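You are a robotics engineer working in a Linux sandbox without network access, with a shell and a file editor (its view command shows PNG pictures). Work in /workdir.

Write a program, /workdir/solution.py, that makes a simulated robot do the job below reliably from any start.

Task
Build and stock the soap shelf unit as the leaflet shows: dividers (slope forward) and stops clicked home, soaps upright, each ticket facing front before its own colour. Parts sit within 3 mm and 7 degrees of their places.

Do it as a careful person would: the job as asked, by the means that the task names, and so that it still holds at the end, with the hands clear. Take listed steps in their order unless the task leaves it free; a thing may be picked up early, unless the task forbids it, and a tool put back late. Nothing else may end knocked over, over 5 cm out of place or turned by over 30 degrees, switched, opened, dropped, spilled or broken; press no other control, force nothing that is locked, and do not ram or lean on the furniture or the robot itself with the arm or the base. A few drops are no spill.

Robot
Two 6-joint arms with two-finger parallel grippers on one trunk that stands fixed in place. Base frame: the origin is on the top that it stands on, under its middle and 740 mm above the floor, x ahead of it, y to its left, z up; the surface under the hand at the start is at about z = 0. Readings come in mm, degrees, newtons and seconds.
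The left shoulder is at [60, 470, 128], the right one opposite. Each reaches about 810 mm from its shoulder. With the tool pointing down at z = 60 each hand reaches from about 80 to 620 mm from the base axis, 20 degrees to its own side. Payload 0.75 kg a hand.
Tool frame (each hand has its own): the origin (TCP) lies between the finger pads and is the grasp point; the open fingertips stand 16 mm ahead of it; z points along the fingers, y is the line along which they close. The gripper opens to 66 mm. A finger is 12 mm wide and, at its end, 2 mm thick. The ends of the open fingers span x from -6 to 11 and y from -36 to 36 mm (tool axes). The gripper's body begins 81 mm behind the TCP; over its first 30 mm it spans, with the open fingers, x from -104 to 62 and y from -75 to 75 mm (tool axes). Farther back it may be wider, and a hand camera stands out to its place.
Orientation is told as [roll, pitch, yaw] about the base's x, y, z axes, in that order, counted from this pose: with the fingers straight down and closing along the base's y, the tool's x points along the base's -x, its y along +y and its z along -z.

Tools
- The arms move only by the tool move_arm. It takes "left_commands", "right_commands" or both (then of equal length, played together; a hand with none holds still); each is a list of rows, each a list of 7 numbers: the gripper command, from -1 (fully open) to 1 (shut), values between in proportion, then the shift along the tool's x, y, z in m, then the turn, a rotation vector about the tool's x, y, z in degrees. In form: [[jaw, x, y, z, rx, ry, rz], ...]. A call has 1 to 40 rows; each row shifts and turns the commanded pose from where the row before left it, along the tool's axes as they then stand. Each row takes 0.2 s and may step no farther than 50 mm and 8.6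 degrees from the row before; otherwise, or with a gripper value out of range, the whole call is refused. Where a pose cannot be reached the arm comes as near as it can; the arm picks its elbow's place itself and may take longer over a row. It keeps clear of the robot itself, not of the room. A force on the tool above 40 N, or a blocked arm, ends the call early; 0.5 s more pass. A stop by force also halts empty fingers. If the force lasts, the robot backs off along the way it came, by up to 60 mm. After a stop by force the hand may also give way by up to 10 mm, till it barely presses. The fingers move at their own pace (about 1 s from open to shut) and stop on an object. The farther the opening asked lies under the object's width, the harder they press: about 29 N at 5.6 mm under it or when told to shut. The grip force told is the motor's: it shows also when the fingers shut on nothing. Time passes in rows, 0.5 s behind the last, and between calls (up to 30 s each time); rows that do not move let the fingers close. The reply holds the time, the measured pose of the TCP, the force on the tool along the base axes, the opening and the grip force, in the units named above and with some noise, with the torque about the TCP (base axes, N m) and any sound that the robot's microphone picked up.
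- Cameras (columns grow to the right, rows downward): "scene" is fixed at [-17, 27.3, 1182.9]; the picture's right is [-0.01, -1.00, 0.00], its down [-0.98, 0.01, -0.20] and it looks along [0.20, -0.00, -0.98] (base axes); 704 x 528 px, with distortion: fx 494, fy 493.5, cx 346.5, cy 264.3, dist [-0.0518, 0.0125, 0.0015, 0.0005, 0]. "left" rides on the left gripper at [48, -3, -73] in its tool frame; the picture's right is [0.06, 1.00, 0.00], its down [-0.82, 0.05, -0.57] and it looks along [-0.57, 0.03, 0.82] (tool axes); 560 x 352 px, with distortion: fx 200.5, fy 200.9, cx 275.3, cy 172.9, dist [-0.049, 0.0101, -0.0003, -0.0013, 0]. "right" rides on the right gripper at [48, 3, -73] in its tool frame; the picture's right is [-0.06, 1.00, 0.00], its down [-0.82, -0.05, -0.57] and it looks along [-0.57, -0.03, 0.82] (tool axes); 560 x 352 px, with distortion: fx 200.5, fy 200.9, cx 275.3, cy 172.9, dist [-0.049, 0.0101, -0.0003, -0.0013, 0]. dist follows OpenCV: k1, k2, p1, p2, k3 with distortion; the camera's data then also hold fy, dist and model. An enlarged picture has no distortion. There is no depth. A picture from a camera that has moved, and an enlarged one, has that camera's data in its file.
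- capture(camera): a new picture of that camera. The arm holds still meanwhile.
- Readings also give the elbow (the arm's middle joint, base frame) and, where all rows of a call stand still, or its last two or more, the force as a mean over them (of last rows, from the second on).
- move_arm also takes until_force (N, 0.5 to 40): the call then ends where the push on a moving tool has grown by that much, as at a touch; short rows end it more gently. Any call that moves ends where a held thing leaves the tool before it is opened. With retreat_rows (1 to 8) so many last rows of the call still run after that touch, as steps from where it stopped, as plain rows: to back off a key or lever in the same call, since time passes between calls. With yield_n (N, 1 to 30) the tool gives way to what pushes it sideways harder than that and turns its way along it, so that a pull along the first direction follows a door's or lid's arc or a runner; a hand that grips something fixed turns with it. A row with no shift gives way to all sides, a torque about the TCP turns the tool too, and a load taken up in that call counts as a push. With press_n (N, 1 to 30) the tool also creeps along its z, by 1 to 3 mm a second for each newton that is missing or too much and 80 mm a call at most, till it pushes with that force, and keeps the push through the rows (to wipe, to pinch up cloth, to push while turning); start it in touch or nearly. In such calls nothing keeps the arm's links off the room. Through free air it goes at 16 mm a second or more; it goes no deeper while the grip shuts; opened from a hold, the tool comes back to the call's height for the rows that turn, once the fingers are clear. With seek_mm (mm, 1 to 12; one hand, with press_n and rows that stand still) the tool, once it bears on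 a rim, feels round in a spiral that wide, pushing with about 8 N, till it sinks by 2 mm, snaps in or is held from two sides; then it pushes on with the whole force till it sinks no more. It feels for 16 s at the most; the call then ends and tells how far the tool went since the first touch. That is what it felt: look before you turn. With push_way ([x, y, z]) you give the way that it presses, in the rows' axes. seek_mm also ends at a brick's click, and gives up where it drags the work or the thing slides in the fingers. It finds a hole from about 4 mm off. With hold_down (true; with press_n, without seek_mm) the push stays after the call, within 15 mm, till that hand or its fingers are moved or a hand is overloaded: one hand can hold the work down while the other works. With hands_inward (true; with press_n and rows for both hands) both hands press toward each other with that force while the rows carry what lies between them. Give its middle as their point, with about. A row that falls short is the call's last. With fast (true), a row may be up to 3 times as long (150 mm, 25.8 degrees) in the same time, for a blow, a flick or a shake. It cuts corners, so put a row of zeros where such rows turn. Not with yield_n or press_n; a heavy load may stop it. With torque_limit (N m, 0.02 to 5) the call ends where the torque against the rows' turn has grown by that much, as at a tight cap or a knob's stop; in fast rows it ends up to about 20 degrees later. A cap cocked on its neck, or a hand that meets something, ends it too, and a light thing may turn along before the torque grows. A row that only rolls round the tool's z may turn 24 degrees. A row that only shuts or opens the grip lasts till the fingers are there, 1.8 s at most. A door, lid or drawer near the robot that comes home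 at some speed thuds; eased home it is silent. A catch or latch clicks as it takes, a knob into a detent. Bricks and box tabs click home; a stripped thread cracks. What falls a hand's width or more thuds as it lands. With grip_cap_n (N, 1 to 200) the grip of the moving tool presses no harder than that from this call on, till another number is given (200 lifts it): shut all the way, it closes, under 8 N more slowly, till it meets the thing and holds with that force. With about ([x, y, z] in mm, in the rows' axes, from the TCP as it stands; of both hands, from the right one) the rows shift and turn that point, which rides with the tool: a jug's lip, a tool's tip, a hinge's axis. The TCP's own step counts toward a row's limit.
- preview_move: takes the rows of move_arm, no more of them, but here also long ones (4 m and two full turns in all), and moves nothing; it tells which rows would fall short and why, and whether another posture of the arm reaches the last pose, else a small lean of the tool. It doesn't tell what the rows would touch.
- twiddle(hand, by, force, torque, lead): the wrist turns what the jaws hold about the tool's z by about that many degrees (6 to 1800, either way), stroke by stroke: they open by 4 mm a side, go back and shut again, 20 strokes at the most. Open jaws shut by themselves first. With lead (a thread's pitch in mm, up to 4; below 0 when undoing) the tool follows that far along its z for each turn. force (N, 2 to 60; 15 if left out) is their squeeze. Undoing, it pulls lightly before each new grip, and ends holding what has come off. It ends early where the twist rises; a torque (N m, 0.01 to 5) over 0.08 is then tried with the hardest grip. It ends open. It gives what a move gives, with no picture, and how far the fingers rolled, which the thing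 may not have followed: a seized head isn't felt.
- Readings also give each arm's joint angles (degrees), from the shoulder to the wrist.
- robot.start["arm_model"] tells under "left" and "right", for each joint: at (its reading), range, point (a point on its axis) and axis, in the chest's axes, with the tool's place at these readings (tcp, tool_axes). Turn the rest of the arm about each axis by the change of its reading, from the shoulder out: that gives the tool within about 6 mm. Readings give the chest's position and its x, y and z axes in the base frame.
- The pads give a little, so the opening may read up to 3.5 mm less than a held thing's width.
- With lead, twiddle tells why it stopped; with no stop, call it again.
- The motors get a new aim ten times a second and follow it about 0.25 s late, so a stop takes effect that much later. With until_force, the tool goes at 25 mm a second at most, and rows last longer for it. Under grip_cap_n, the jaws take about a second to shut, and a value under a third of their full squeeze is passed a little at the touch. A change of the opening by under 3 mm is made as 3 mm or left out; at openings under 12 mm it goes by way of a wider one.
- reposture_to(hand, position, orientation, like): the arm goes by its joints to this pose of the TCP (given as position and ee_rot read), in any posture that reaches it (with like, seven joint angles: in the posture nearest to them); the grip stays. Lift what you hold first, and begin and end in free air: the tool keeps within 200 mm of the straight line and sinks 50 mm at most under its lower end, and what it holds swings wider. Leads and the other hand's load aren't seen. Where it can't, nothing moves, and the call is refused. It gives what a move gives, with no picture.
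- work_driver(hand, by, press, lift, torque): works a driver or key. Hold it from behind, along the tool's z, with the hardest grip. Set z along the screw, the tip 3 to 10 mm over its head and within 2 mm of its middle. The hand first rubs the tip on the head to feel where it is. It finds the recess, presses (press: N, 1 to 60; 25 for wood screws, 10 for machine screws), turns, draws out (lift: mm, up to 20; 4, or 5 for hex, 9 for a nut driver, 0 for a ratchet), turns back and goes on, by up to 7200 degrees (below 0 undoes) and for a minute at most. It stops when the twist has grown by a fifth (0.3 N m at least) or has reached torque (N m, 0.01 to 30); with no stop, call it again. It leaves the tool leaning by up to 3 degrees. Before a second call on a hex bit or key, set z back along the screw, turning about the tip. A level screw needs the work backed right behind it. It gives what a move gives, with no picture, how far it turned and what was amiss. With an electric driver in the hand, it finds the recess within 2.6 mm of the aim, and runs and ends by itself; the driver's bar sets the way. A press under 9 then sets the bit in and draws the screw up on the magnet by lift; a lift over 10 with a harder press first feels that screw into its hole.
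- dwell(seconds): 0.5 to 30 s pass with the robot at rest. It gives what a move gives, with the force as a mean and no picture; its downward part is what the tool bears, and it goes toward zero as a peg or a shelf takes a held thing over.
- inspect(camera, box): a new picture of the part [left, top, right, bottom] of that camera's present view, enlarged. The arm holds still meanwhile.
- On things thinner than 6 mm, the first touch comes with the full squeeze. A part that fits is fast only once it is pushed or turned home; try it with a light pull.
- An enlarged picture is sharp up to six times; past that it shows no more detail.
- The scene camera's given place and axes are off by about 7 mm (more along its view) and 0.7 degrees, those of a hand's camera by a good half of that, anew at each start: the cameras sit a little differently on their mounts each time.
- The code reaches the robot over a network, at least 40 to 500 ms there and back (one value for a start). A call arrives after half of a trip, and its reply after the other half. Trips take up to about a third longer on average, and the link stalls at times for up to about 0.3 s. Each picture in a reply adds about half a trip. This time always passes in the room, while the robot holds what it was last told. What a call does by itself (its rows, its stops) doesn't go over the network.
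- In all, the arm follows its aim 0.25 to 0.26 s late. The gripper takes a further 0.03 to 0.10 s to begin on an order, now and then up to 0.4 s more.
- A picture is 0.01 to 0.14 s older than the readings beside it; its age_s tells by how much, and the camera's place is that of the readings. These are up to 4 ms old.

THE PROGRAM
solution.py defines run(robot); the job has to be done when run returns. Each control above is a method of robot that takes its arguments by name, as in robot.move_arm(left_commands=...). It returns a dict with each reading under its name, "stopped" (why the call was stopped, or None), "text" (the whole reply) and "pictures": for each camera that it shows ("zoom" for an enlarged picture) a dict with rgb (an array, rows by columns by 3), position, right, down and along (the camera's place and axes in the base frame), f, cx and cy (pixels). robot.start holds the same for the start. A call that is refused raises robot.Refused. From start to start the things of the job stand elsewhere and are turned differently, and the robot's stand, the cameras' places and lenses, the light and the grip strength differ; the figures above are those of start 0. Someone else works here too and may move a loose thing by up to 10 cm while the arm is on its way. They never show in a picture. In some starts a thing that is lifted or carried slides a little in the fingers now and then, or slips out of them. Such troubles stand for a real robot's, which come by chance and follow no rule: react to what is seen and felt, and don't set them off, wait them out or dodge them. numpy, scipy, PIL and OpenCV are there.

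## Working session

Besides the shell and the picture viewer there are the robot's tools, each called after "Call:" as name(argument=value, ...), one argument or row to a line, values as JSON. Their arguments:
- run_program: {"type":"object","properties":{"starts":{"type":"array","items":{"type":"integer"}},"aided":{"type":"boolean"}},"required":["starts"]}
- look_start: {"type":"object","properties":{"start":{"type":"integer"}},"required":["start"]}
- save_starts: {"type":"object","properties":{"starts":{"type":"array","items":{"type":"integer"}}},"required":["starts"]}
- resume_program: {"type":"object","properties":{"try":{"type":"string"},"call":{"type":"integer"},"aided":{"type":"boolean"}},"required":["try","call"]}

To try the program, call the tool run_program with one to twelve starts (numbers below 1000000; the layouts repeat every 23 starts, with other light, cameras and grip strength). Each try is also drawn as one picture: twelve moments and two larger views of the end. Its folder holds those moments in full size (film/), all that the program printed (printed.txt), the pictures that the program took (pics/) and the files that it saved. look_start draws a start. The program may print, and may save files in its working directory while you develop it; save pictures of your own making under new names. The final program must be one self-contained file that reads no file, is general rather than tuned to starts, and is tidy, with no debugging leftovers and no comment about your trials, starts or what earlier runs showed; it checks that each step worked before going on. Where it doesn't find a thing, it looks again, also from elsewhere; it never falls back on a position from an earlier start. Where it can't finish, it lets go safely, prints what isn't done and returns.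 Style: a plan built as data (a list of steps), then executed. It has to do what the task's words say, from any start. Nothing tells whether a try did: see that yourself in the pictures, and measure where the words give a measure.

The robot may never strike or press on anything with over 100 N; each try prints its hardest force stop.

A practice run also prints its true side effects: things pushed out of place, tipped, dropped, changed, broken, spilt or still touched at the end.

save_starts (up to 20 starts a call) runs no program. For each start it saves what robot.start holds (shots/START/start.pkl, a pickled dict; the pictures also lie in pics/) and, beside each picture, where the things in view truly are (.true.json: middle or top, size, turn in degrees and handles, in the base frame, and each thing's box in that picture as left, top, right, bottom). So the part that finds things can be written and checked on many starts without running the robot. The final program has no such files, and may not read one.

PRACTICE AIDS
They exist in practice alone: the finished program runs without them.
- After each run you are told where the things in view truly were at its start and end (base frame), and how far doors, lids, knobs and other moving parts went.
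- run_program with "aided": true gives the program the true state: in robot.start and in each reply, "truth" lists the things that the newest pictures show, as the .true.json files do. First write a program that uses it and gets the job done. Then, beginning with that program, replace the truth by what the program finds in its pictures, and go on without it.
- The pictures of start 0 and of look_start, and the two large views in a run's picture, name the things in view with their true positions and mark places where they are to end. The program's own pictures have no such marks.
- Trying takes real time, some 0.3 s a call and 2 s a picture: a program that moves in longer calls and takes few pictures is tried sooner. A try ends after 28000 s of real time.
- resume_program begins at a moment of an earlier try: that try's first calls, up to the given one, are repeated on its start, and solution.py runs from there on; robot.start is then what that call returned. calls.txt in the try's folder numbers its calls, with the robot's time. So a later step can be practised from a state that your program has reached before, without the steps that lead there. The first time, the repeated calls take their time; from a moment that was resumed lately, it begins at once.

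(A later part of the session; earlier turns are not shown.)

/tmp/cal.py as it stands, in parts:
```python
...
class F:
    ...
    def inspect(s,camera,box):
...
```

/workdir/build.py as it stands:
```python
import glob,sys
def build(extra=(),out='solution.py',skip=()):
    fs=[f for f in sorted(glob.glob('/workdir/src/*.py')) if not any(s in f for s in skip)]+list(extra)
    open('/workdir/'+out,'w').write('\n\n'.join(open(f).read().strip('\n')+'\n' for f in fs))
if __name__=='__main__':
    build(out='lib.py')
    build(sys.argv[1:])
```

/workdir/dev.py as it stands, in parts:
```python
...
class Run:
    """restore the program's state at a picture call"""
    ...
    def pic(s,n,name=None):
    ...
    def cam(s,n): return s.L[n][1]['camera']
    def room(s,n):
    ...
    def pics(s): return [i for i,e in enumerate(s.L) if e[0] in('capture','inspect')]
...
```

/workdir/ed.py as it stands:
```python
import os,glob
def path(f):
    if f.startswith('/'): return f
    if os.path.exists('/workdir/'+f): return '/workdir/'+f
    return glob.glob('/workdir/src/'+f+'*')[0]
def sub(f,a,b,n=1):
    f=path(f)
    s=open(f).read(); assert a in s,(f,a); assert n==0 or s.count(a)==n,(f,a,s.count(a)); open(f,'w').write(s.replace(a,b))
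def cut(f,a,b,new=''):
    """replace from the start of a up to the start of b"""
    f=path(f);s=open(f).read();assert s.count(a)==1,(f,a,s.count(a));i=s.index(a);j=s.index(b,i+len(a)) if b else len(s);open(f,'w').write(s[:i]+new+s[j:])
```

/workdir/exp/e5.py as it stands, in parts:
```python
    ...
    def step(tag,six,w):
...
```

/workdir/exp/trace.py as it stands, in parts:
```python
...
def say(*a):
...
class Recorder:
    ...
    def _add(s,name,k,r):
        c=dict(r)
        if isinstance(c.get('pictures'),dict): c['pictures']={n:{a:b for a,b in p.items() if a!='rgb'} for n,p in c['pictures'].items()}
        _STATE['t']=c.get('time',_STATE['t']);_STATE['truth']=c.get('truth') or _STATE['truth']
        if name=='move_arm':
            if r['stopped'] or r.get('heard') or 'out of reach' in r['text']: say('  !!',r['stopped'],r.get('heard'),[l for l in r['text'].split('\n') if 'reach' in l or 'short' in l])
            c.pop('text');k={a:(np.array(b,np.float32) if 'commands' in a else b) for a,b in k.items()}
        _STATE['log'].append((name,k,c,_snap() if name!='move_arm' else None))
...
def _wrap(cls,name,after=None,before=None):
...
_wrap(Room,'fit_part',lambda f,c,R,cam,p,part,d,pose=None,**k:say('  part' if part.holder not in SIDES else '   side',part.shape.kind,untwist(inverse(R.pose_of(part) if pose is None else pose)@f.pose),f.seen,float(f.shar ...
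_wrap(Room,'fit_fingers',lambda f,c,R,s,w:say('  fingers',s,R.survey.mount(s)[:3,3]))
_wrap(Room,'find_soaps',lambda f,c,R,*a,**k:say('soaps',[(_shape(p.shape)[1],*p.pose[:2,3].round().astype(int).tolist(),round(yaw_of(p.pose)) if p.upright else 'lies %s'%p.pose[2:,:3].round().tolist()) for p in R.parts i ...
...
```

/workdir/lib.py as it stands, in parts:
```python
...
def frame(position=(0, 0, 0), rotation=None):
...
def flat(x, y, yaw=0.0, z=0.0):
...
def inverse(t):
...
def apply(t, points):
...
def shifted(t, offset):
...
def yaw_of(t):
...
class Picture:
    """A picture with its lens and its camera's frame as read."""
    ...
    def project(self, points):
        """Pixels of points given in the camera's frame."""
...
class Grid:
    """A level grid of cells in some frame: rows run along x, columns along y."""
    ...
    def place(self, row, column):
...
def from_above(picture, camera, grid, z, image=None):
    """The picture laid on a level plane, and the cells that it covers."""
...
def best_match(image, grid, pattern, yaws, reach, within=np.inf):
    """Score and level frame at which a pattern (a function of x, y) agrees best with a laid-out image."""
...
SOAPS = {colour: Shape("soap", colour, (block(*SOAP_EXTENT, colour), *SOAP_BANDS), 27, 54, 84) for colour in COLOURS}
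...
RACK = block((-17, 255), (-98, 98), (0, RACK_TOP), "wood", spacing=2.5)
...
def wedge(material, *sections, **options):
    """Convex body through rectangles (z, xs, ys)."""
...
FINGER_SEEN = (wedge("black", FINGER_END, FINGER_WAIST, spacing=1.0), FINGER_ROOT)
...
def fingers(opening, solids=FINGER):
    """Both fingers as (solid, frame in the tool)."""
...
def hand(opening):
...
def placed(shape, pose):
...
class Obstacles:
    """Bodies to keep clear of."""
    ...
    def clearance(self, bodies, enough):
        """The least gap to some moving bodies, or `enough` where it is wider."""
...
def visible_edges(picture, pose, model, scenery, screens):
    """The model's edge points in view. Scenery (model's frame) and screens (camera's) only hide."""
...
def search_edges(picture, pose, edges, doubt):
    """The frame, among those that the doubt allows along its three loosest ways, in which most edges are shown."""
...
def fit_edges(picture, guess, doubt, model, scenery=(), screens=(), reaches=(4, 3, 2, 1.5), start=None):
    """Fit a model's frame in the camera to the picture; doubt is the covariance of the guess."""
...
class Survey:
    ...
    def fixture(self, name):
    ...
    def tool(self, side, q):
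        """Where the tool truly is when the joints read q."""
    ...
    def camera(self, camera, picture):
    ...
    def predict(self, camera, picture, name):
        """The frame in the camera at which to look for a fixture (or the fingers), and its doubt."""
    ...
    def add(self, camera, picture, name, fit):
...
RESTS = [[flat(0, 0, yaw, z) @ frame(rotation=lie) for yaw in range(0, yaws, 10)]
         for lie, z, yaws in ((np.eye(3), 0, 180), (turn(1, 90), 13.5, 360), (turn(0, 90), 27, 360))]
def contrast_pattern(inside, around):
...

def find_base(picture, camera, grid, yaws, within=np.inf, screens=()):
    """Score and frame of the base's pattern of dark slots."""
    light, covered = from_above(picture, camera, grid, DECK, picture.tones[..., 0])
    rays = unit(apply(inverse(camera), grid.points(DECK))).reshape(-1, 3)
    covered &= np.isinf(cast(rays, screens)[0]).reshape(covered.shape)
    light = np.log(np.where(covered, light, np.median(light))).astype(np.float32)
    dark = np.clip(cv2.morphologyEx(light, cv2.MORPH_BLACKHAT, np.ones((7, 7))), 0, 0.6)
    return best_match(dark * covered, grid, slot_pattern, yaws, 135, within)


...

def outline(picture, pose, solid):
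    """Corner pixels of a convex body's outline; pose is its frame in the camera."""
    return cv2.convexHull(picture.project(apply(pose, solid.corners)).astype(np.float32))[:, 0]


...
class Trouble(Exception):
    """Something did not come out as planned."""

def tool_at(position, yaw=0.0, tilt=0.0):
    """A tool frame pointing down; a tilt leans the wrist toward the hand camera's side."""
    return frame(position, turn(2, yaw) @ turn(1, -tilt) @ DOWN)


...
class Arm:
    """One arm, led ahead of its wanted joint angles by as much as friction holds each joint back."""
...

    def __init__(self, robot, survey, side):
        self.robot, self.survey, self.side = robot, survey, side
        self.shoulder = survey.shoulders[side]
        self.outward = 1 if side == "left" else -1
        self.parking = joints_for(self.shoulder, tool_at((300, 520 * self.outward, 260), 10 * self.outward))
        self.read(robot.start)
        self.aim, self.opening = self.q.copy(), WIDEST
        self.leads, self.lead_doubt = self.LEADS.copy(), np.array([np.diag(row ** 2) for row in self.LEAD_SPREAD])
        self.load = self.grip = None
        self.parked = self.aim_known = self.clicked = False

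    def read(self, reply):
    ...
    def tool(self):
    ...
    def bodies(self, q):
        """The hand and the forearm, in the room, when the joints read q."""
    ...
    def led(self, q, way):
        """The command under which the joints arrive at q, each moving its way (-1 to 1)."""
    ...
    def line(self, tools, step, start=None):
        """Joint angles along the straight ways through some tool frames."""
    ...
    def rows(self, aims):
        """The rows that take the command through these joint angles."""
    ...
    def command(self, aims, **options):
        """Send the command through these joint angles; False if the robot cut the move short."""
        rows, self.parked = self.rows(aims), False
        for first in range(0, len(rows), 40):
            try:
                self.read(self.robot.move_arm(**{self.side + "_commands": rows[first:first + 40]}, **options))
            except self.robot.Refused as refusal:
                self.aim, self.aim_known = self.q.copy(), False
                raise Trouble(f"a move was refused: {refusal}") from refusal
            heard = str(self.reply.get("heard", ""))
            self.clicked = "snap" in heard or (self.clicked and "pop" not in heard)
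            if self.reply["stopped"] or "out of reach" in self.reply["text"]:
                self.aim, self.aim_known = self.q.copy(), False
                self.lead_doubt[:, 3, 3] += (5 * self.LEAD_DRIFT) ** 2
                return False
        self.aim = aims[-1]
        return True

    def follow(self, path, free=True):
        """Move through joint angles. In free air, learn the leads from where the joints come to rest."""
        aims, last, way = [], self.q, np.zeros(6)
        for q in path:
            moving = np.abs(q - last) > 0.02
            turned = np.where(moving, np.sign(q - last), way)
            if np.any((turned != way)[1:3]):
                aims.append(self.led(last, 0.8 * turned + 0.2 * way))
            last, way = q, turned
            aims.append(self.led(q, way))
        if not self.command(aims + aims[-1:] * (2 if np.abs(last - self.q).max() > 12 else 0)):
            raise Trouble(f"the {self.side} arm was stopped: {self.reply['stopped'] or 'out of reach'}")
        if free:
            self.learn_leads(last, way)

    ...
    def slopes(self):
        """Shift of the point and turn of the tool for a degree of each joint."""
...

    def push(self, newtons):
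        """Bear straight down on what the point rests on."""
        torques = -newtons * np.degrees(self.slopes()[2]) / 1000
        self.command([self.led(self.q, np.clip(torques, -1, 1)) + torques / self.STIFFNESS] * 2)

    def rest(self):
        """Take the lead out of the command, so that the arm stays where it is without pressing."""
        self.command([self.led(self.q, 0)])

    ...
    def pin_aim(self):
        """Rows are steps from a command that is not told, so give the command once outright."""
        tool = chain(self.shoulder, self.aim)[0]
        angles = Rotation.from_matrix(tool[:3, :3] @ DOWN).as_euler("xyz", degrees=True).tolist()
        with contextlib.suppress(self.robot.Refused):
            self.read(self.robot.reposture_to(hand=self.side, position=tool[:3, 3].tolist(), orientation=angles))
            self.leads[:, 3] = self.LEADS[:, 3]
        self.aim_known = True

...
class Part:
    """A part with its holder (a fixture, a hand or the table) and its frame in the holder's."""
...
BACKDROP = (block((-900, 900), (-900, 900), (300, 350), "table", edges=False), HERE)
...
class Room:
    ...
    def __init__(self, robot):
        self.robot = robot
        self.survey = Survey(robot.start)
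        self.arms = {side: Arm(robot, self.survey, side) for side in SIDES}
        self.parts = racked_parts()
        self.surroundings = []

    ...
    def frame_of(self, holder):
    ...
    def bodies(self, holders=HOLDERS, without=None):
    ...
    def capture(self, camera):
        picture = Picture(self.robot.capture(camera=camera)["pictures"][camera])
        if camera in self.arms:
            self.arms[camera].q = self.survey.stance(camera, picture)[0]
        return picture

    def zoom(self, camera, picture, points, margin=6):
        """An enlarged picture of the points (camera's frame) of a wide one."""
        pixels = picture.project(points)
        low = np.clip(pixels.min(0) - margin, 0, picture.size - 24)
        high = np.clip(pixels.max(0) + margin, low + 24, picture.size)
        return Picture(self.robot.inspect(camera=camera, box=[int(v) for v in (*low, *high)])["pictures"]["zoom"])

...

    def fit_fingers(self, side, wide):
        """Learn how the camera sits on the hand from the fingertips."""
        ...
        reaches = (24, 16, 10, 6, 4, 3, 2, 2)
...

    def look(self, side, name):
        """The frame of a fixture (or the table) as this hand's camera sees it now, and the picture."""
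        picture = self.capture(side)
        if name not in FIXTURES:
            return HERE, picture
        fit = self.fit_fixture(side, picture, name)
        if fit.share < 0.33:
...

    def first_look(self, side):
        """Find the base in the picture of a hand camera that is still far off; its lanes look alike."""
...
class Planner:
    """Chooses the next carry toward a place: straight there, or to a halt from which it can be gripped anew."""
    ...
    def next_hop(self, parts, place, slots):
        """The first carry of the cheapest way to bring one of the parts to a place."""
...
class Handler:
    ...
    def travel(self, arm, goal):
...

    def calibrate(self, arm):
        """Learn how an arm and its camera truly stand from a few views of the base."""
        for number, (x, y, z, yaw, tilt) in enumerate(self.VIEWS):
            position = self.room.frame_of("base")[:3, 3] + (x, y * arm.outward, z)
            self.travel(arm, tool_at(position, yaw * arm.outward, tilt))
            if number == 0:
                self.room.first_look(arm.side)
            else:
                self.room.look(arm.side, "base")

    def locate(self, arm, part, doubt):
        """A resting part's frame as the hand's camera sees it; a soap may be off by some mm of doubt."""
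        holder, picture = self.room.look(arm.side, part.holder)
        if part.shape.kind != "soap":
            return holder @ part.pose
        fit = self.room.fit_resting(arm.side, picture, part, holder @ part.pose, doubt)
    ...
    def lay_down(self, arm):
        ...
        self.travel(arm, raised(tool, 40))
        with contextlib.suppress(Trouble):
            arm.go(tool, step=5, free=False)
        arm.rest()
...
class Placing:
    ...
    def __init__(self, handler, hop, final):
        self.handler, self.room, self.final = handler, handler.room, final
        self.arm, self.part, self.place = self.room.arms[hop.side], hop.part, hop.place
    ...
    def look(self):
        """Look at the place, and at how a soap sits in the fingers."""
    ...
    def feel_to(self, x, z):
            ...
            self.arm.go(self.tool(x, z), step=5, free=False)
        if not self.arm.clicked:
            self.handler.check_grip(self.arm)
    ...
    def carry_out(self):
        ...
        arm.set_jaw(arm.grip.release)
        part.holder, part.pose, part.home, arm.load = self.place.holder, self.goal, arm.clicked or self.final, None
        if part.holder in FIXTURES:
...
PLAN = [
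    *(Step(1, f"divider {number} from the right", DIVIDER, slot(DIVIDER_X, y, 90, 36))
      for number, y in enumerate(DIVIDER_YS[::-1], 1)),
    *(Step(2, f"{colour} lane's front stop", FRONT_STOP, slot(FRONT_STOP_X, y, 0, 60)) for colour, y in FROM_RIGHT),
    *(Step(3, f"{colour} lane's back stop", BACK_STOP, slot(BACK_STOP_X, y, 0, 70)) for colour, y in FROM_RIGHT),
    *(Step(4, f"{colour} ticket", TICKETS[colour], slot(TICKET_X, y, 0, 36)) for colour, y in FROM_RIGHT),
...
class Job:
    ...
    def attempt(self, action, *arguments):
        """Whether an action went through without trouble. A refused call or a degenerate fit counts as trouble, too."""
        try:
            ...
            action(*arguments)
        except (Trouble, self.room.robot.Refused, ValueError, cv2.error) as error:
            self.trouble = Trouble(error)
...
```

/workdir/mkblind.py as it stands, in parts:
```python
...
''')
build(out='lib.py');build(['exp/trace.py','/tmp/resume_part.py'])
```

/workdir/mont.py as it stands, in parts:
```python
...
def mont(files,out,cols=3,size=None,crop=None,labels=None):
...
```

```bash
cd /workdir; python3 - <<'E'
from ed import *
# listening
sub('g_arm','''def tool_at(position''','''class Link:
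    """The robot's controls. A sound is told with whichever reply comes next, so every reply is listened to."""

    def __init__(self, robot):
        self.robot, self.clicked = robot, False

    def call(self, control, **arguments):
        try:
            reply = getattr(self.robot, control)(**arguments)
        except self.robot.Refused as refusal:
            raise Trouble(f"{control} was refused: {refusal}") from refusal
        heard = str(reply.get("heard", ""))
        self.clicked = "snap" in heard or (self.clicked and "pop" not in heard)
        return reply


def tool_at(position''')
sub('g_arm','''    def __init__(self, robot, survey, side):
        self.robot, self.survey, self.side = robot, survey, side''','''    def __init__(self, link, survey, side):
        self.link, self.survey, self.side = link, survey, side''')
sub('g_arm','self.read(robot.start)','self.read(link.robot.start)')
sub('g_arm','self.parked = self.aim_known = self.clicked = False','self.parked = self.aim_known = False')
cut('g_arm','''        rows, self.parked = self.rows(aims), False''','''    def follow(''','''        rows, self.parked = self.rows(aims), False
        for first in range(0, len(rows), 40):
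            try:
                self.read(self.link.call("move_arm", **{self.side + "_commands": rows[first:first + 40]}, **options))
            except Trouble:
                self.aim, self.aim_known = self.q.copy(), False
                raise
            if self.reply["stopped"] or "out of reach" in self.reply["text"]:
                self.aim, self.aim_known = self.q.copy(), False
                self.lead_doubt[:, 3, 3] += (5 * self.LEAD_DRIFT) ** 2
                return False
        self.aim = aims[-1]
        return True

''')
sub('g_arm','''        with contextlib.suppress(self.robot.Refused):
            self.read(self.robot.reposture_to(hand=self.side, position=tool[:3, 3].tolist(), orientation=angles))''','''        with contextlib.suppress(Trouble):
            self.read(self.link.call("reposture_to", hand=self.side, position=tool[:3, 3].tolist(), orientation=angles))''')
cut('g_arm','    def push(self','    def rest(','''    def bearing(self, newtons):
        """The joints' torques with which the point bears straight down."""
        return -newtons * np.degrees(self.slopes()[2]) / 1000

    def push(self, newtons):
        """Bear straight down on what the point rests on."""
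        torques = self.bearing(newtons)
        self.command([self.led(self.q, np.clip(torques, -1, 1)) + torques / self.STIFFNESS] * 2)

    def stroke(self, tools, newtons):
        """Go through some tool frames while bearing down."""
        self.follow(np.array(self.line(tools, 4)) + self.bearing(newtons) / self.STIFFNESS, free=False)

''')
sub('h_room','''        self.robot = robot
''','''        self.link = Link(robot)
''')
sub('h_room','Arm(robot, self.survey','Arm(self.link, self.survey')
sub('h_room','self.robot.capture(camera=camera)','self.link.call("capture", camera=camera)')
sub('h_room','''        return Picture(self.robot.inspect(camera=camera, box=[int(v) for v in (*low, *high)])["pictures"]["zoom"])''','''        reply = self.link.call("inspect", camera=camera, box=[int(v) for v in (*low, *high)])
        return Picture(reply["pictures"]["zoom"])''')
sub('k_job','except (Trouble, self.room.robot.Refused, ValueError, cv2.error)','except (Trouble, ValueError, cv2.error)')
sub('k_job','without trouble. A refused call or a degenerate fit counts','without trouble. A degenerate fit counts')
sub('j_handling','self.handler, self.room, self.final = handler, handler.room, final','self.handler, self.room, self.link, self.final = handler, handler.room, handler.room.link, final')
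sub('j_handling','self.arm.clicked','self.link.clicked',0)
sub('j_handling','''        part.holder, part.pose, part.home, arm.load = self.place.holder, self.goal, arm.clicked or self.final, None''','''        part.holder, part.pose, arm.load = self.place.holder, self.goal, None
        part.home = self.link.clicked or self.final''')
sub('j_handling','arm.clicked','self.link.clicked',0)
# fingers
cut('h_room','    def fit_fingers(','    def look(','''    def find_fingers(self, side):
        """Whether a hand's camera finds its fingertips, which tell how it sits on the hand."""
        model, mount = fingers(self.arms[side].width, FINGER_SEEN), self.survey.mount(side)
        tips = np.concatenate([apply(pose, solid.corners[solid.corners[:, 2] > 0]) for solid, pose in model])
        picture = self.zoom(side, self.capture(side), apply(inverse(mount), tips), 40)
        guess, doubt = self.survey.predict(side, picture, "fingers")

        def fit_from(near):
            start = search_edges(picture, near, visible_edges(picture, near, model, [BACKDROP], []), doubt)
            return fit_edges(picture, guess, doubt, model, [BACKDROP], [], (10, 6, 4, 3, 2, 2), start)

        fits = [fit_from(guess @ frame(shift)) for shift in itertools.product((-5, 0, 5), repeat=3)]
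        fit = max(fits, key=lambda fit: fit.seen)
        if fit.share > 0.8:
            self.survey.add(side, picture, "fingers", fit)
        return fit.share > 0.8

''')
sub('h_room','''        picture = self.capture(side)
        self.fit_fingers(side, picture)
        base = self.survey.fixture("base")
''','''        picture, base = self.capture(side), self.survey.fixture("base")
''')
cut('j_handling','    def calibrate(','    def locate(','''    def calibrate(self, arm):
        """Learn how an arm and its camera truly stand from a few views of its fingers and the base."""
        fingers_found = False
        for number, (x, y, z, yaw, tilt) in enumerate(self.VIEWS):
            position = self.room.frame_of("base")[:3, 3] + (x, y * arm.outward, z)
            self.travel(arm, tool_at(position, yaw * arm.outward, tilt))
            fingers_found = fingers_found or self.room.find_fingers(arm.side)
            if number == 0:
                self.room.first_look(arm.side)
            else:
                self.room.look(arm.side, "base")
        if not fingers_found:
            raise Trouble(f"the {arm.side} hand's camera does not find its fingers")

''')
sub('exp/trace.py',"_wrap(Room,'fit_fingers',lambda f,c,R,s,w:say('  fingers',s,","_wrap(Room,'find_fingers',lambda f,c,R,s:say('  fingers',s,f,")
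sub('exp/trace.py',"""        if name=='move_arm':
            if r['stopped']""","""        if name!='move_arm' and r.get('heard'): say('  !! in',name,r['heard'])
        if name=='move_arm':
            if r['stopped']""")
E
python3 build.py; cat > /tmp/cover.py <<'E'
import sys,glob,pickle,time
sys.path.insert(0,'/workdir')
import numpy as np, lib
from lib import *
from dev import *
def stocked(name):
    r=Run(name);n=[i for i in r.pics() if r.L[i][3] and sum(p[0][0]=='S' and p[1]=='base' for p in r.L[i][3]['parts'])==4 and r.cam(i)=='scene'][0]
    R=r.room(n)
    for p in [p for p in R.parts if p.shape is SOAPS['green'] and p.holder=='table']: R.parts.remove(p)
    return R
if __name__=='__main__':
  rng=np.random.default_rng(int(sys.argv[2]))
  R=stocked(sys.argv[1]);P=Planner(R);step=PLAN[-2];print(step.name,R.frame_of('base')[:2,3],R.frame_of('rack')[:2,3])
  b=R.frame_of('base');foot=max(190.0, apply(inverse(b) @ R.frame_of('rack'), RACK.corners)[:, 0].max() + 15)
  leaf=[(wedge("table",(0,(foot,foot+250),(-230,230)),(260,(foot+156,foot+250),(-230,230)),spacing=1e3),b)]
  ob=Obstacles(R.bodies()+R.surroundings+leaf);k=0
  while k<int(sys.argv[3]):
    kind=rng.choice(3,p=[.2,.65,.15]);rest=RESTS[kind][rng.integers(len(RESTS[kind]))];m=apply(rest,SOAPS['green'].middle)
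    xy=np.array([rng.uniform(0,540),rng.uniform(-520,200)])
    pose=shifted(rest,np.r_[xy-m[:2],0])
    c=ob.clearance(placed(SOAPS['green'],pose),40)
    if c<0 or (c>12 and rng.random()>0.15): continue
    k+=1;part=Part(SOAPS['green'],'table',pose);R.parts.append(part);t=time.time();chain_=[]
    for _ in range(6):
        try: h=P.next_hop([part],step.place,[])
        except Trouble: chain_.append('FAIL');break
        chain_.append('%s%s %.0f'%(h.side[0],'D%s'%np.round((h.goal-part.pose)[:2,3]) if h.grip.width==0 else '',h.cost))
        if h.place is step.place: break
        part.pose=h.goal
    R.parts.remove(part);print(kind,xy.round(),round(yaw_of(rest) if kind==0 else np.degrees(np.arctan2(pose[1,2],pose[0,2]))),'c%.0f'%c,chain_,'%.0fs'%(time.time()-t),flush=True)
E
(python3 /tmp/cover.py 039_start112 0 40 > /tmp/c1.txt &  python3 /tmp/cover.py 039_start120 1 40 > /tmp/c2.txt; wait); head -1 /tmp/c1.txt /tmp/c2.txt; grep -h FAIL /tmp/c1.txt /tmp/c2.txt; grep -hv FAIL /tmp/c1.txt /tmp/c2.txt | head -30
```

```text
==> /tmp/c1.txt <==
back green soap [277.91 -98.68] [119.18 179.7 ]

==> /tmp/c2.txt <==
1 [35. 81.] 170 c7 ['FAIL'] 8s
1 [ 206. -345.] 20 c2 ['FAIL'] 8s
2 [99. 43.] 170 c10 ['FAIL'] 8s
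1 [ 174. -409.] 50 c12 ['FAIL'] 8s
1 [105. -25.] 150 c10 ['FAIL'] 8s
1 [ 157. -140.] -60 c5 ['FAIL'] 9s
back green soap [277.91 -98.68] [119.18 179.7 ]
0 [ 67. -37.] 150 c2 ['r 6'] 0s
1 [ 48. 187.] -160 c6 ['l 45', 'r 0'] 2s
0 [ 436. -168.] 90 c5 ['r 0'] 0s
0 [383.  48.] 80 c2 ['l 2'] 0s
1 [ 430. -358.] -120 c5 ['r 31', 'r 0'] 3s
1 [159.  33.] -40 c0 ['r 77', 'r 31', 'r 0'] 15s
2 [ 189. -397.] -160 c4 ['r 67', 'r 16', 'r 0'] 15s
2 [ 301. -360.] -30 c10 ['r 17', 'r 0'] 3s
0 [ 244. -236.] 100 c7 ['r 0'] 0s
1 [409. -22.] 160 c10 ['r 78', 'r 31', 'r 0'] 16s
2 [97. 19.] 110 c20 ['l 21', 'r 0'] 2s
1 [ 328. -382.] 20 c19 ['r 31', 'r 0'] 2s
1 [ 440. -364.] -80 c9 ['r 31', 'r 0'] 3s
0 [ 288. -401.] 30 c1 ['r 2'] 0s
0 [397.  53.] 70 c6 ['l 2'] 0s
1 [ 408. -171.] -30 c8 ['r 78', 'r 31', 'r 0'] 14s
0 [389. -33.] 50 c11 ['r 0'] 0s
0 [ 337. -248.] 20 c8 ['r 0'] 0s
1 [120.  25.] -20 c20 ['r 65', 'r 31', 'r 0'] 14s
2 [ 422. -178.] -100 c26 ['r 16', 'r 0'] 3s
1 [ 408. -206.] 160 c11 ['r 78', 'r 31', 'r 0'] 15s
2 [ 433. -432.] -110 c40 ['r 16', 'r 0'] 3s
1 [409.  89.] 90 c10 ['l 57', 'r 0'] 2s
1 [112. -81.] 70 c40 ['r 34', 'r 0'] 2s
0 [  87. -265.] 100 c40 ['r 0'] 0s
1 [ 233. -305.] 80 c8 ['r 69', 'r 31', 'r 0'] 15s
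0 [ 181. -228.] 140 c3 ['r 0'] 0s
1 [ 413. -345.] -110 c18 ['r 31', 'r 0'] 3s
1 [ 160. -211.] -110 c7 ['r 79', 'r 31', 'r 0'] 15sTraceback (most recent call last):
  File "/tmp/cover.py", line 13, in <module>
    R=stocked(sys.argv[1]);P=Planner(R);step=PLAN[-2];print(step.name,R.frame_of('base')[:2,3],R.frame_of('rack')[:2,3])
  File "/tmp/cover.py", line 7, in stocked
    r=Run(name);n=[i for i in r.pics() if r.L[i][3] and sum(p[0][0]=='S' and p[1]=='base' for p in r.L[i][3]['parts'])==4 and r.cam(i)=='scene'][0]
  File "/workdir/dev.py", line 51, in __init__
    s.d=sorted(glob.glob('/workdir/runs/%s*'%d))[0];s.L=pickle.load(open(s.d+'/log.pkl','rb'));fs=sorted((f for f in glob.glob(s.d+'/pics/*.png') if '/000_' not in f),key=lambda f:int(f.split('/')[-1].split('_')[0]));fs=fs[-len(s.pics()):];s.files=dict(zip(s.pics(),fs));assert len(fs)==len(s.pics()),(len(fs),len(s.pics()))
        ~~~~~~~~~~~~~~~~~~~~~~~~~~~~~~~~~~~~~~~~^^^
IndexError: list index out of range
```

```bash
cd /workdir; cat > /tmp/leaf.py <<'E'
import sys,glob,pickle,time
sys.path.insert(0,'/workdir')
import numpy as np, lib, cv2
from lib import *
from dev import *
seen={};ims=[]
for d in sorted(glob.glob('runs/03[279]*/log.pkl'))+sorted(glob.glob('runs/029*/log.pkl')):
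    s=int(d.split('start')[1].split('/')[0])
    if s%23 in seen: continue
    r=Run(d.split('/')[1]);n=[i for i in r.pics() if r.cam(i)=='scene' and r.L[i][0]=='capture'][2]
    R=r.room(n);p=Picture(r.pic(n));b=R.frame_of('base');V=inverse(R.survey.camera('scene',p))@b
    X,Y=np.meshgrid(np.arange(330,130,-1.0),np.arange(300,-300,-1.0),indexing='ij')
    uv=p.project(apply(V,np.stack([X,Y,0*X],-1).reshape(-1,3))).reshape(*X.shape,2).astype(np.float32)
    im=cv2.remap(p.rgb,uv[...,0],uv[...,1],cv2.INTER_LINEAR)
    foot=max(190.0, apply(inverse(b) @ R.frame_of('rack'), RACK.corners)[:, 0].max() + 15)
    im[int(330-foot),70:530:3]=(255,0,0);im[::50,295:305]=(0,255,0)
    seen[s%23]=s;ims.append(im)
mont(ims,'/tmp/v.png',3,size=(540,180),labels=[str(v) for v in seen.values()])
E
python3 /tmp/leaf.py
```

```text
(no output)
```

View /tmp/v.png

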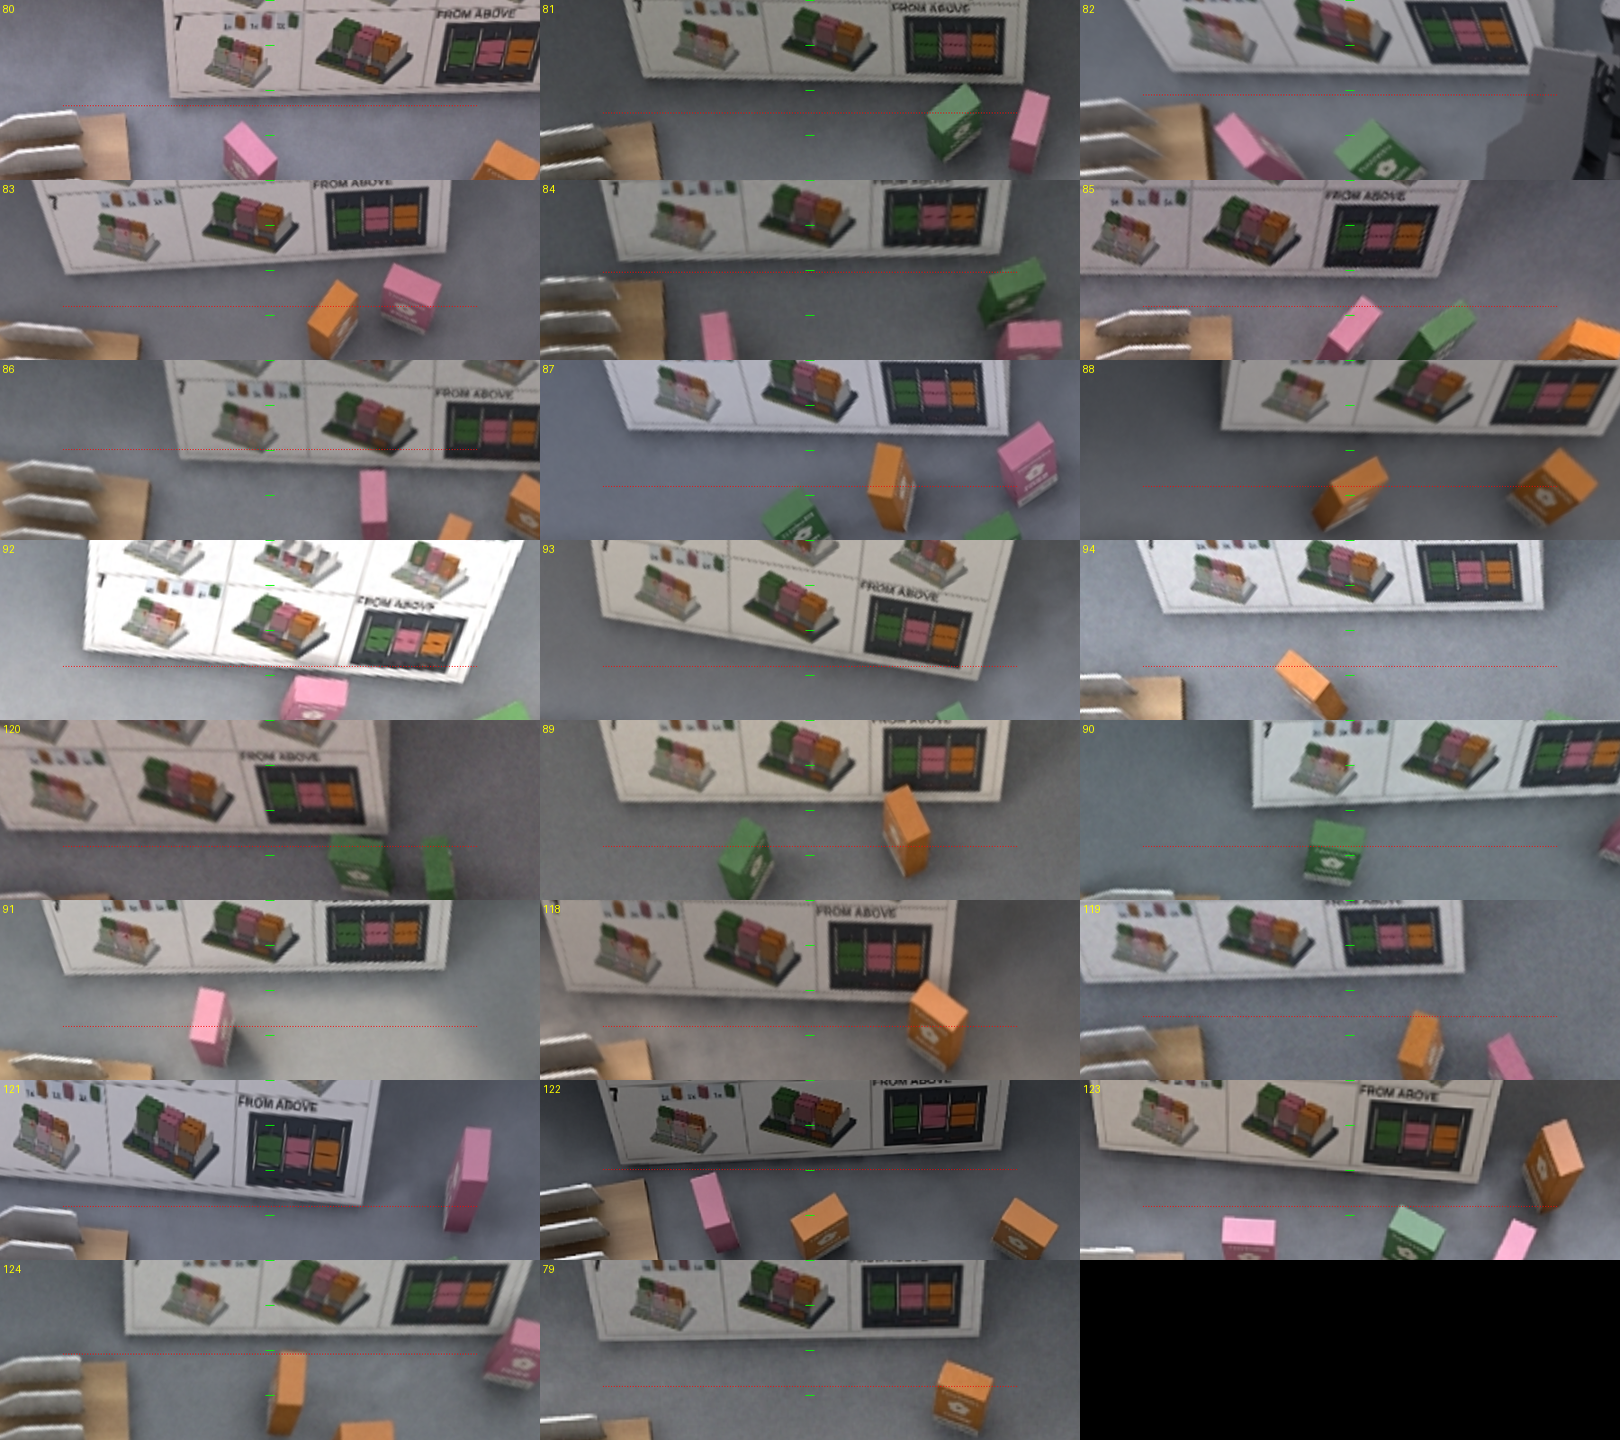

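```bash
cd /workdir; sed -n '/^class Grid/,$p' src/b_picture.py; sed -n '/^def wedge/,/^TIP/p' src/c_models.py | head -14
```

```text
class Grid:
    """A level grid of cells in some frame: rows run along x, columns along y."""
    low: tuple
    high: tuple
    step: float

    def points(self, z):
        x, y = (np.arange(a, b + 1e-6, self.step) for a, b in zip(self.low, self.high))
        x, y = np.meshgrid(x, y, indexing="ij")
        return np.dstack([x, y, np.full_like(x, z)])

    def place(self, row, column):
        return self.low[0] + row * self.step, self.low[1] + column * self.step


def from_above(picture, camera, grid, z, image=None):
    """The picture laid on a level plane, and the cells that it covers."""
    points = apply(inverse(camera), grid.points(z))
    pixels = picture.project(points)
    return picture.sample(pixels, image), picture.holds(pixels) & (points[..., 2] > 10)


def best_match(image, grid, pattern, yaws, reach, within=np.inf):
    """Score and level frame at which a pattern (a function of x, y) agrees best with a laid-out image."""
    half = int(reach / grid.step)
    offsets = np.arange(-half, half + 1) * grid.step
    x, y = np.meshgrid(offsets, offsets, indexing="ij")
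    padded = cv2.copyMakeBorder(image.astype(np.float32), half, half, half, half, cv2.BORDER_CONSTANT, value=0)
    outside = np.linalg.norm(grid.points(0.0), axis=-1) > within
    best = (-np.inf, None)
    for yaw in yaws:
        c, s = math.cos(math.radians(yaw)), math.sin(math.radians(yaw))
        scores = cv2.matchTemplate(padded, pattern(c * x + s * y, c * y - s * x).astype(np.float32), cv2.TM_CCORR)
        scores[outside] = -np.inf
        row, column = np.unravel_index(np.argmax(scores), scores.shape)
        if scores[row, column] > best[0]:
            best = (float(scores[row, column]), flat(*grid.place(row, column), yaw))
    return best
def wedge(material, *sections, **options):
    """Convex body through rectangles (z, xs, ys)."""
    return Solid([(x, y, z) for z, xs, ys in sections for x in xs for y in ys], material, **options)


# The hand in the tool's frame: one finger with the grip shut, and the body behind the fingers.
TIP = 16.0
```

```bash
cd /workdir; python3 - <<'E'
from ed import *
sub('f_finding','''def find_base(''','''def foot_pattern(x, y):
    along = abs(y) < LEAFLET_WIDTH / 2
    return contrast_pattern(along & (x > 0) & (x < 16), along & (x < 0) & (x > -16))


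def find_base(''')
sub('f_finding','''def outline(picture''','''def find_leaflet(picture, camera, base):
    """Frame of the leaflet's foot: the longest step from dark to light on the table behind the base."""
    behind, grid = base @ flat(230, 0), Grid((-100, -420), (100, 420), 2.0)
    light, _ = from_above(picture, inverse(behind) @ camera, grid, 0.0, picture.tones[..., 0])
    light = np.log(light + 1)
    return behind @ best_match(light - np.median(light), grid, foot_pattern, np.arange(-14, 15), 230, 180)[1]


def outline(picture''')
sub('c_models','''# The hand in the tool's frame''','''# The leaflet leans back from its foot.
LEAFLET_WIDTH = 420.0
LEAFLET = wedge("table", (0, (0, 250), (-220, 220)), (260, (145, 250), (-220, 220)), spacing=1e3)

# The hand in the tool's frame''')
E
python3 build.py; cat > /tmp/leaf2.py <<'E'
import sys,glob,pickle,time
sys.path.insert(0,'/workdir')
import numpy as np, lib, cv2
from lib import *
from dev import *
seen={};ims=[];rows={}
for d in sorted(glob.glob('runs/03[279]*/log.pkl'))+sorted(glob.glob('runs/02[469]*/log.pkl')):
    s=int(d.split('start')[1].split('/')[0])
    try:
        r=Run(d.split('/')[1]);n=[i for i in r.pics() if r.cam(i)=='scene' and r.L[i][0]=='capture'][2]
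        R=r.room(n)
    except Exception as e: continue
    p=Picture(r.pic(n));b=R.frame_of('base');C=R.survey.camera('scene',p);L=find_leaflet(p,C,b)
    rows.setdefault(s%23,[]).append((*(inverse(b)@L)[:2,3].round().astype(int).tolist(),round(yaw_of(inverse(b)@L))))
    if s%23 in seen or len(seen)>=6: continue
    im=np.clip(p.rgb*(150/np.percentile(p.rgb,80)),0,255).astype(np.uint8).copy();u=p.project(apply(inverse(C)@L,np.array([(0,-210,0),(0,210,0),(145,210,260),(145,-210,260)])))
    cv2.polylines(im,[u.round().astype(np.int32)],True,(255,0,0),1);c=u.mean(0).astype(int);im=cv2.copyMakeBorder(im,200,200,200,200,0)[c[1]+60:c[1]+340,c[0]+20:c[0]+380]
    seen[s%23]=s;ims.append(im)
for k,v in sorted(rows.items()): print(k,v)
mont(ims,'/tmp/v.png',3,labels=[str(v) for v in seen.values()])
E
python3 /tmp/leaf2.py
```

```text
0 [(190, -2, -5), (268, -44, -2), (254, -170, -7), (258, -28, -2)]
1 [(210, 28, -10), (208, 20, -10), (276, -36, -7), (210, 24, -10)]
2 [(250, 0, 0), (250, -2, 0), (248, -4, 0), (250, 2, 0)]
3 [(302, 26, 1), (302, 32, 2), (220, 68, -3)]
4 [(242, 92, 0), (242, 90, 0), (242, 94, 0)]
5 [(204, 80, -1), (280, -26, 0), (206, 84, -1)]
6 [(208, 108, -5), (208, 102, -5), (208, 106, -5)]
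7 [(322, -150, 3), (244, 2, 2), (246, -4, 2)]
8 [(234, 68, -6), (308, 30, -2), (234, 74, -6)]
9 [(248, -48, 0), (246, -46, 0), (314, -92, 3)]
10 [(242, 28, 0), (324, -134, 3)]
11 [(298, -144, 4), (226, -102, 0)]
12 [(240, -26, -1), (308, -52, 2), (316, -146, 0)]
13 [(248, 10, -1), (318, -58, 3), (248, -16, 0)]
14 [(320, -142, 4), (238, 16, 3), (320, -128, 4), (318, -136, 4)]
15 [(244, 6, 0), (242, 26, 0), (242, 8, 0)]
16 [(302, -28, 0), (294, 76, 2), (300, -12, 0), (296, 72, 2)]
17 [(280, -128, 0), (212, -112, -2), (212, -110, -2), (282, -126, 0)]
18 [(250, -4, -1), (330, -148, 0), (250, -4, -1), (326, -152, 2)]
19 [(248, -68, -1), (250, -64, -1), (324, -130, 2), (318, -150, 3)]
20 [(240, 0, 0), (308, -42, 3)]
21 [(240, -102, 2), (318, -156, 6)]
22 [(324, -132, 3), (328, -144, 1)]
```

View /tmp/v.png

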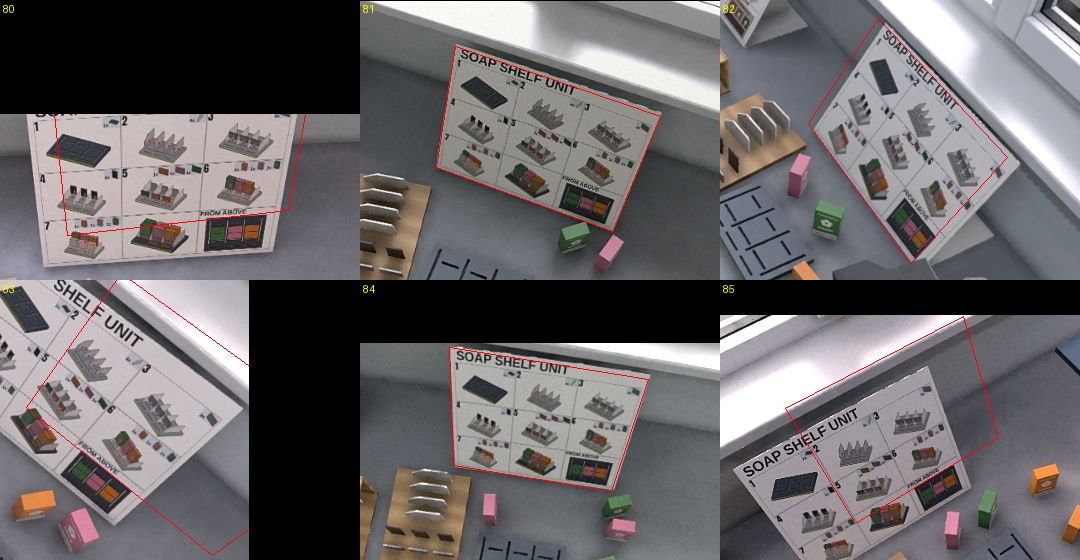

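```bash
cd /workdir; python3 - <<'E'
from ed import *
cut('f_finding','def foot_pattern','def find_base(','''def foot_pattern(x, y):
    return (abs(x) < 4) * np.where(abs(y) < LEAFLET_WIDTH / 2, 1, -0.3)


''')
cut('f_finding','def find_leaflet','def outline(','''def find_leaflet(picture, camera, base):
    """Frame of the leaflet's foot: the longest step from dark to light on the table behind the base."""
    behind, grid = base @ flat(230, 0), Grid((-90, -420), (90, 420), 2.0)
    light, _ = from_above(picture, inverse(behind) @ camera, grid, 0.0, picture.tones[..., 0])
    steps = cv2.filter2D(np.log(light + 1), -1, np.sign(np.arange(-5.0, 6.0))[:, None] / 5)
    return behind @ best_match(np.clip(steps - 0.05, 0, 0.15), grid, foot_pattern, np.arange(-14, 15), 250, 180)[1]


''')
E
python3 build.py; python3 /tmp/leaf2.py
```

```text
0 [(190, -6, -6), (192, -2, -6), (190, -2, -6), (192, 2, -6)]
1 [(208, 22, -10), (208, 24, -10), (210, 22, -10), (208, 18, -10)]
2 [(250, -4, 1), (250, -4, 1), (248, -4, 1), (250, -4, 1)]
3 [(222, 70, -2), (222, 66, -2), (222, 76, -3)]
4 [(242, 88, 1), (242, 88, 1), (242, 90, 1)]
5 [(204, 82, -1), (204, 82, -1), (208, 84, -1)]
6 [(208, 108, -5), (210, 104, -6), (208, 110, -5)]
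7 [(244, -4, 2), (246, 2, 1), (244, 2, 2)]
8 [(236, 72, -6), (236, 68, -6), (234, 74, -6)]
9 [(248, -46, -1), (246, -44, -1), (248, -42, -1)]
10 [(240, 28, 1), (242, 24, 1)]
11 [(224, -100, 1), (224, -98, 1)]
12 [(240, -24, -1), (240, -26, -1), (240, -22, -1)]
13 [(248, 2, -1), (250, -12, -1), (248, -16, -1)]
14 [(236, 20, 3), (238, 18, 3), (236, 24, 3), (236, 16, 3)]
15 [(242, 2, 1), (240, 20, 1), (242, 4, 1)]
16 [(224, 116, -1), (224, 118, -1), (222, 116, -1), (224, 118, -1)]
17 [(214, -108, -3), (212, -114, -2), (212, -112, -2), (214, -114, -2)]
18 [(248, -8, -1), (250, -6, -1), (248, -8, -1), (248, -10, -1)]
19 [(248, -72, -1), (250, -64, -1), (250, -68, -1), (248, -66, -1)]
20 [(240, 4, -1), (240, 2, -1)]
21 [(240, -106, 2), (240, -88, 2)]
22 [(250, 16, 1), (250, 18, 1)]
```

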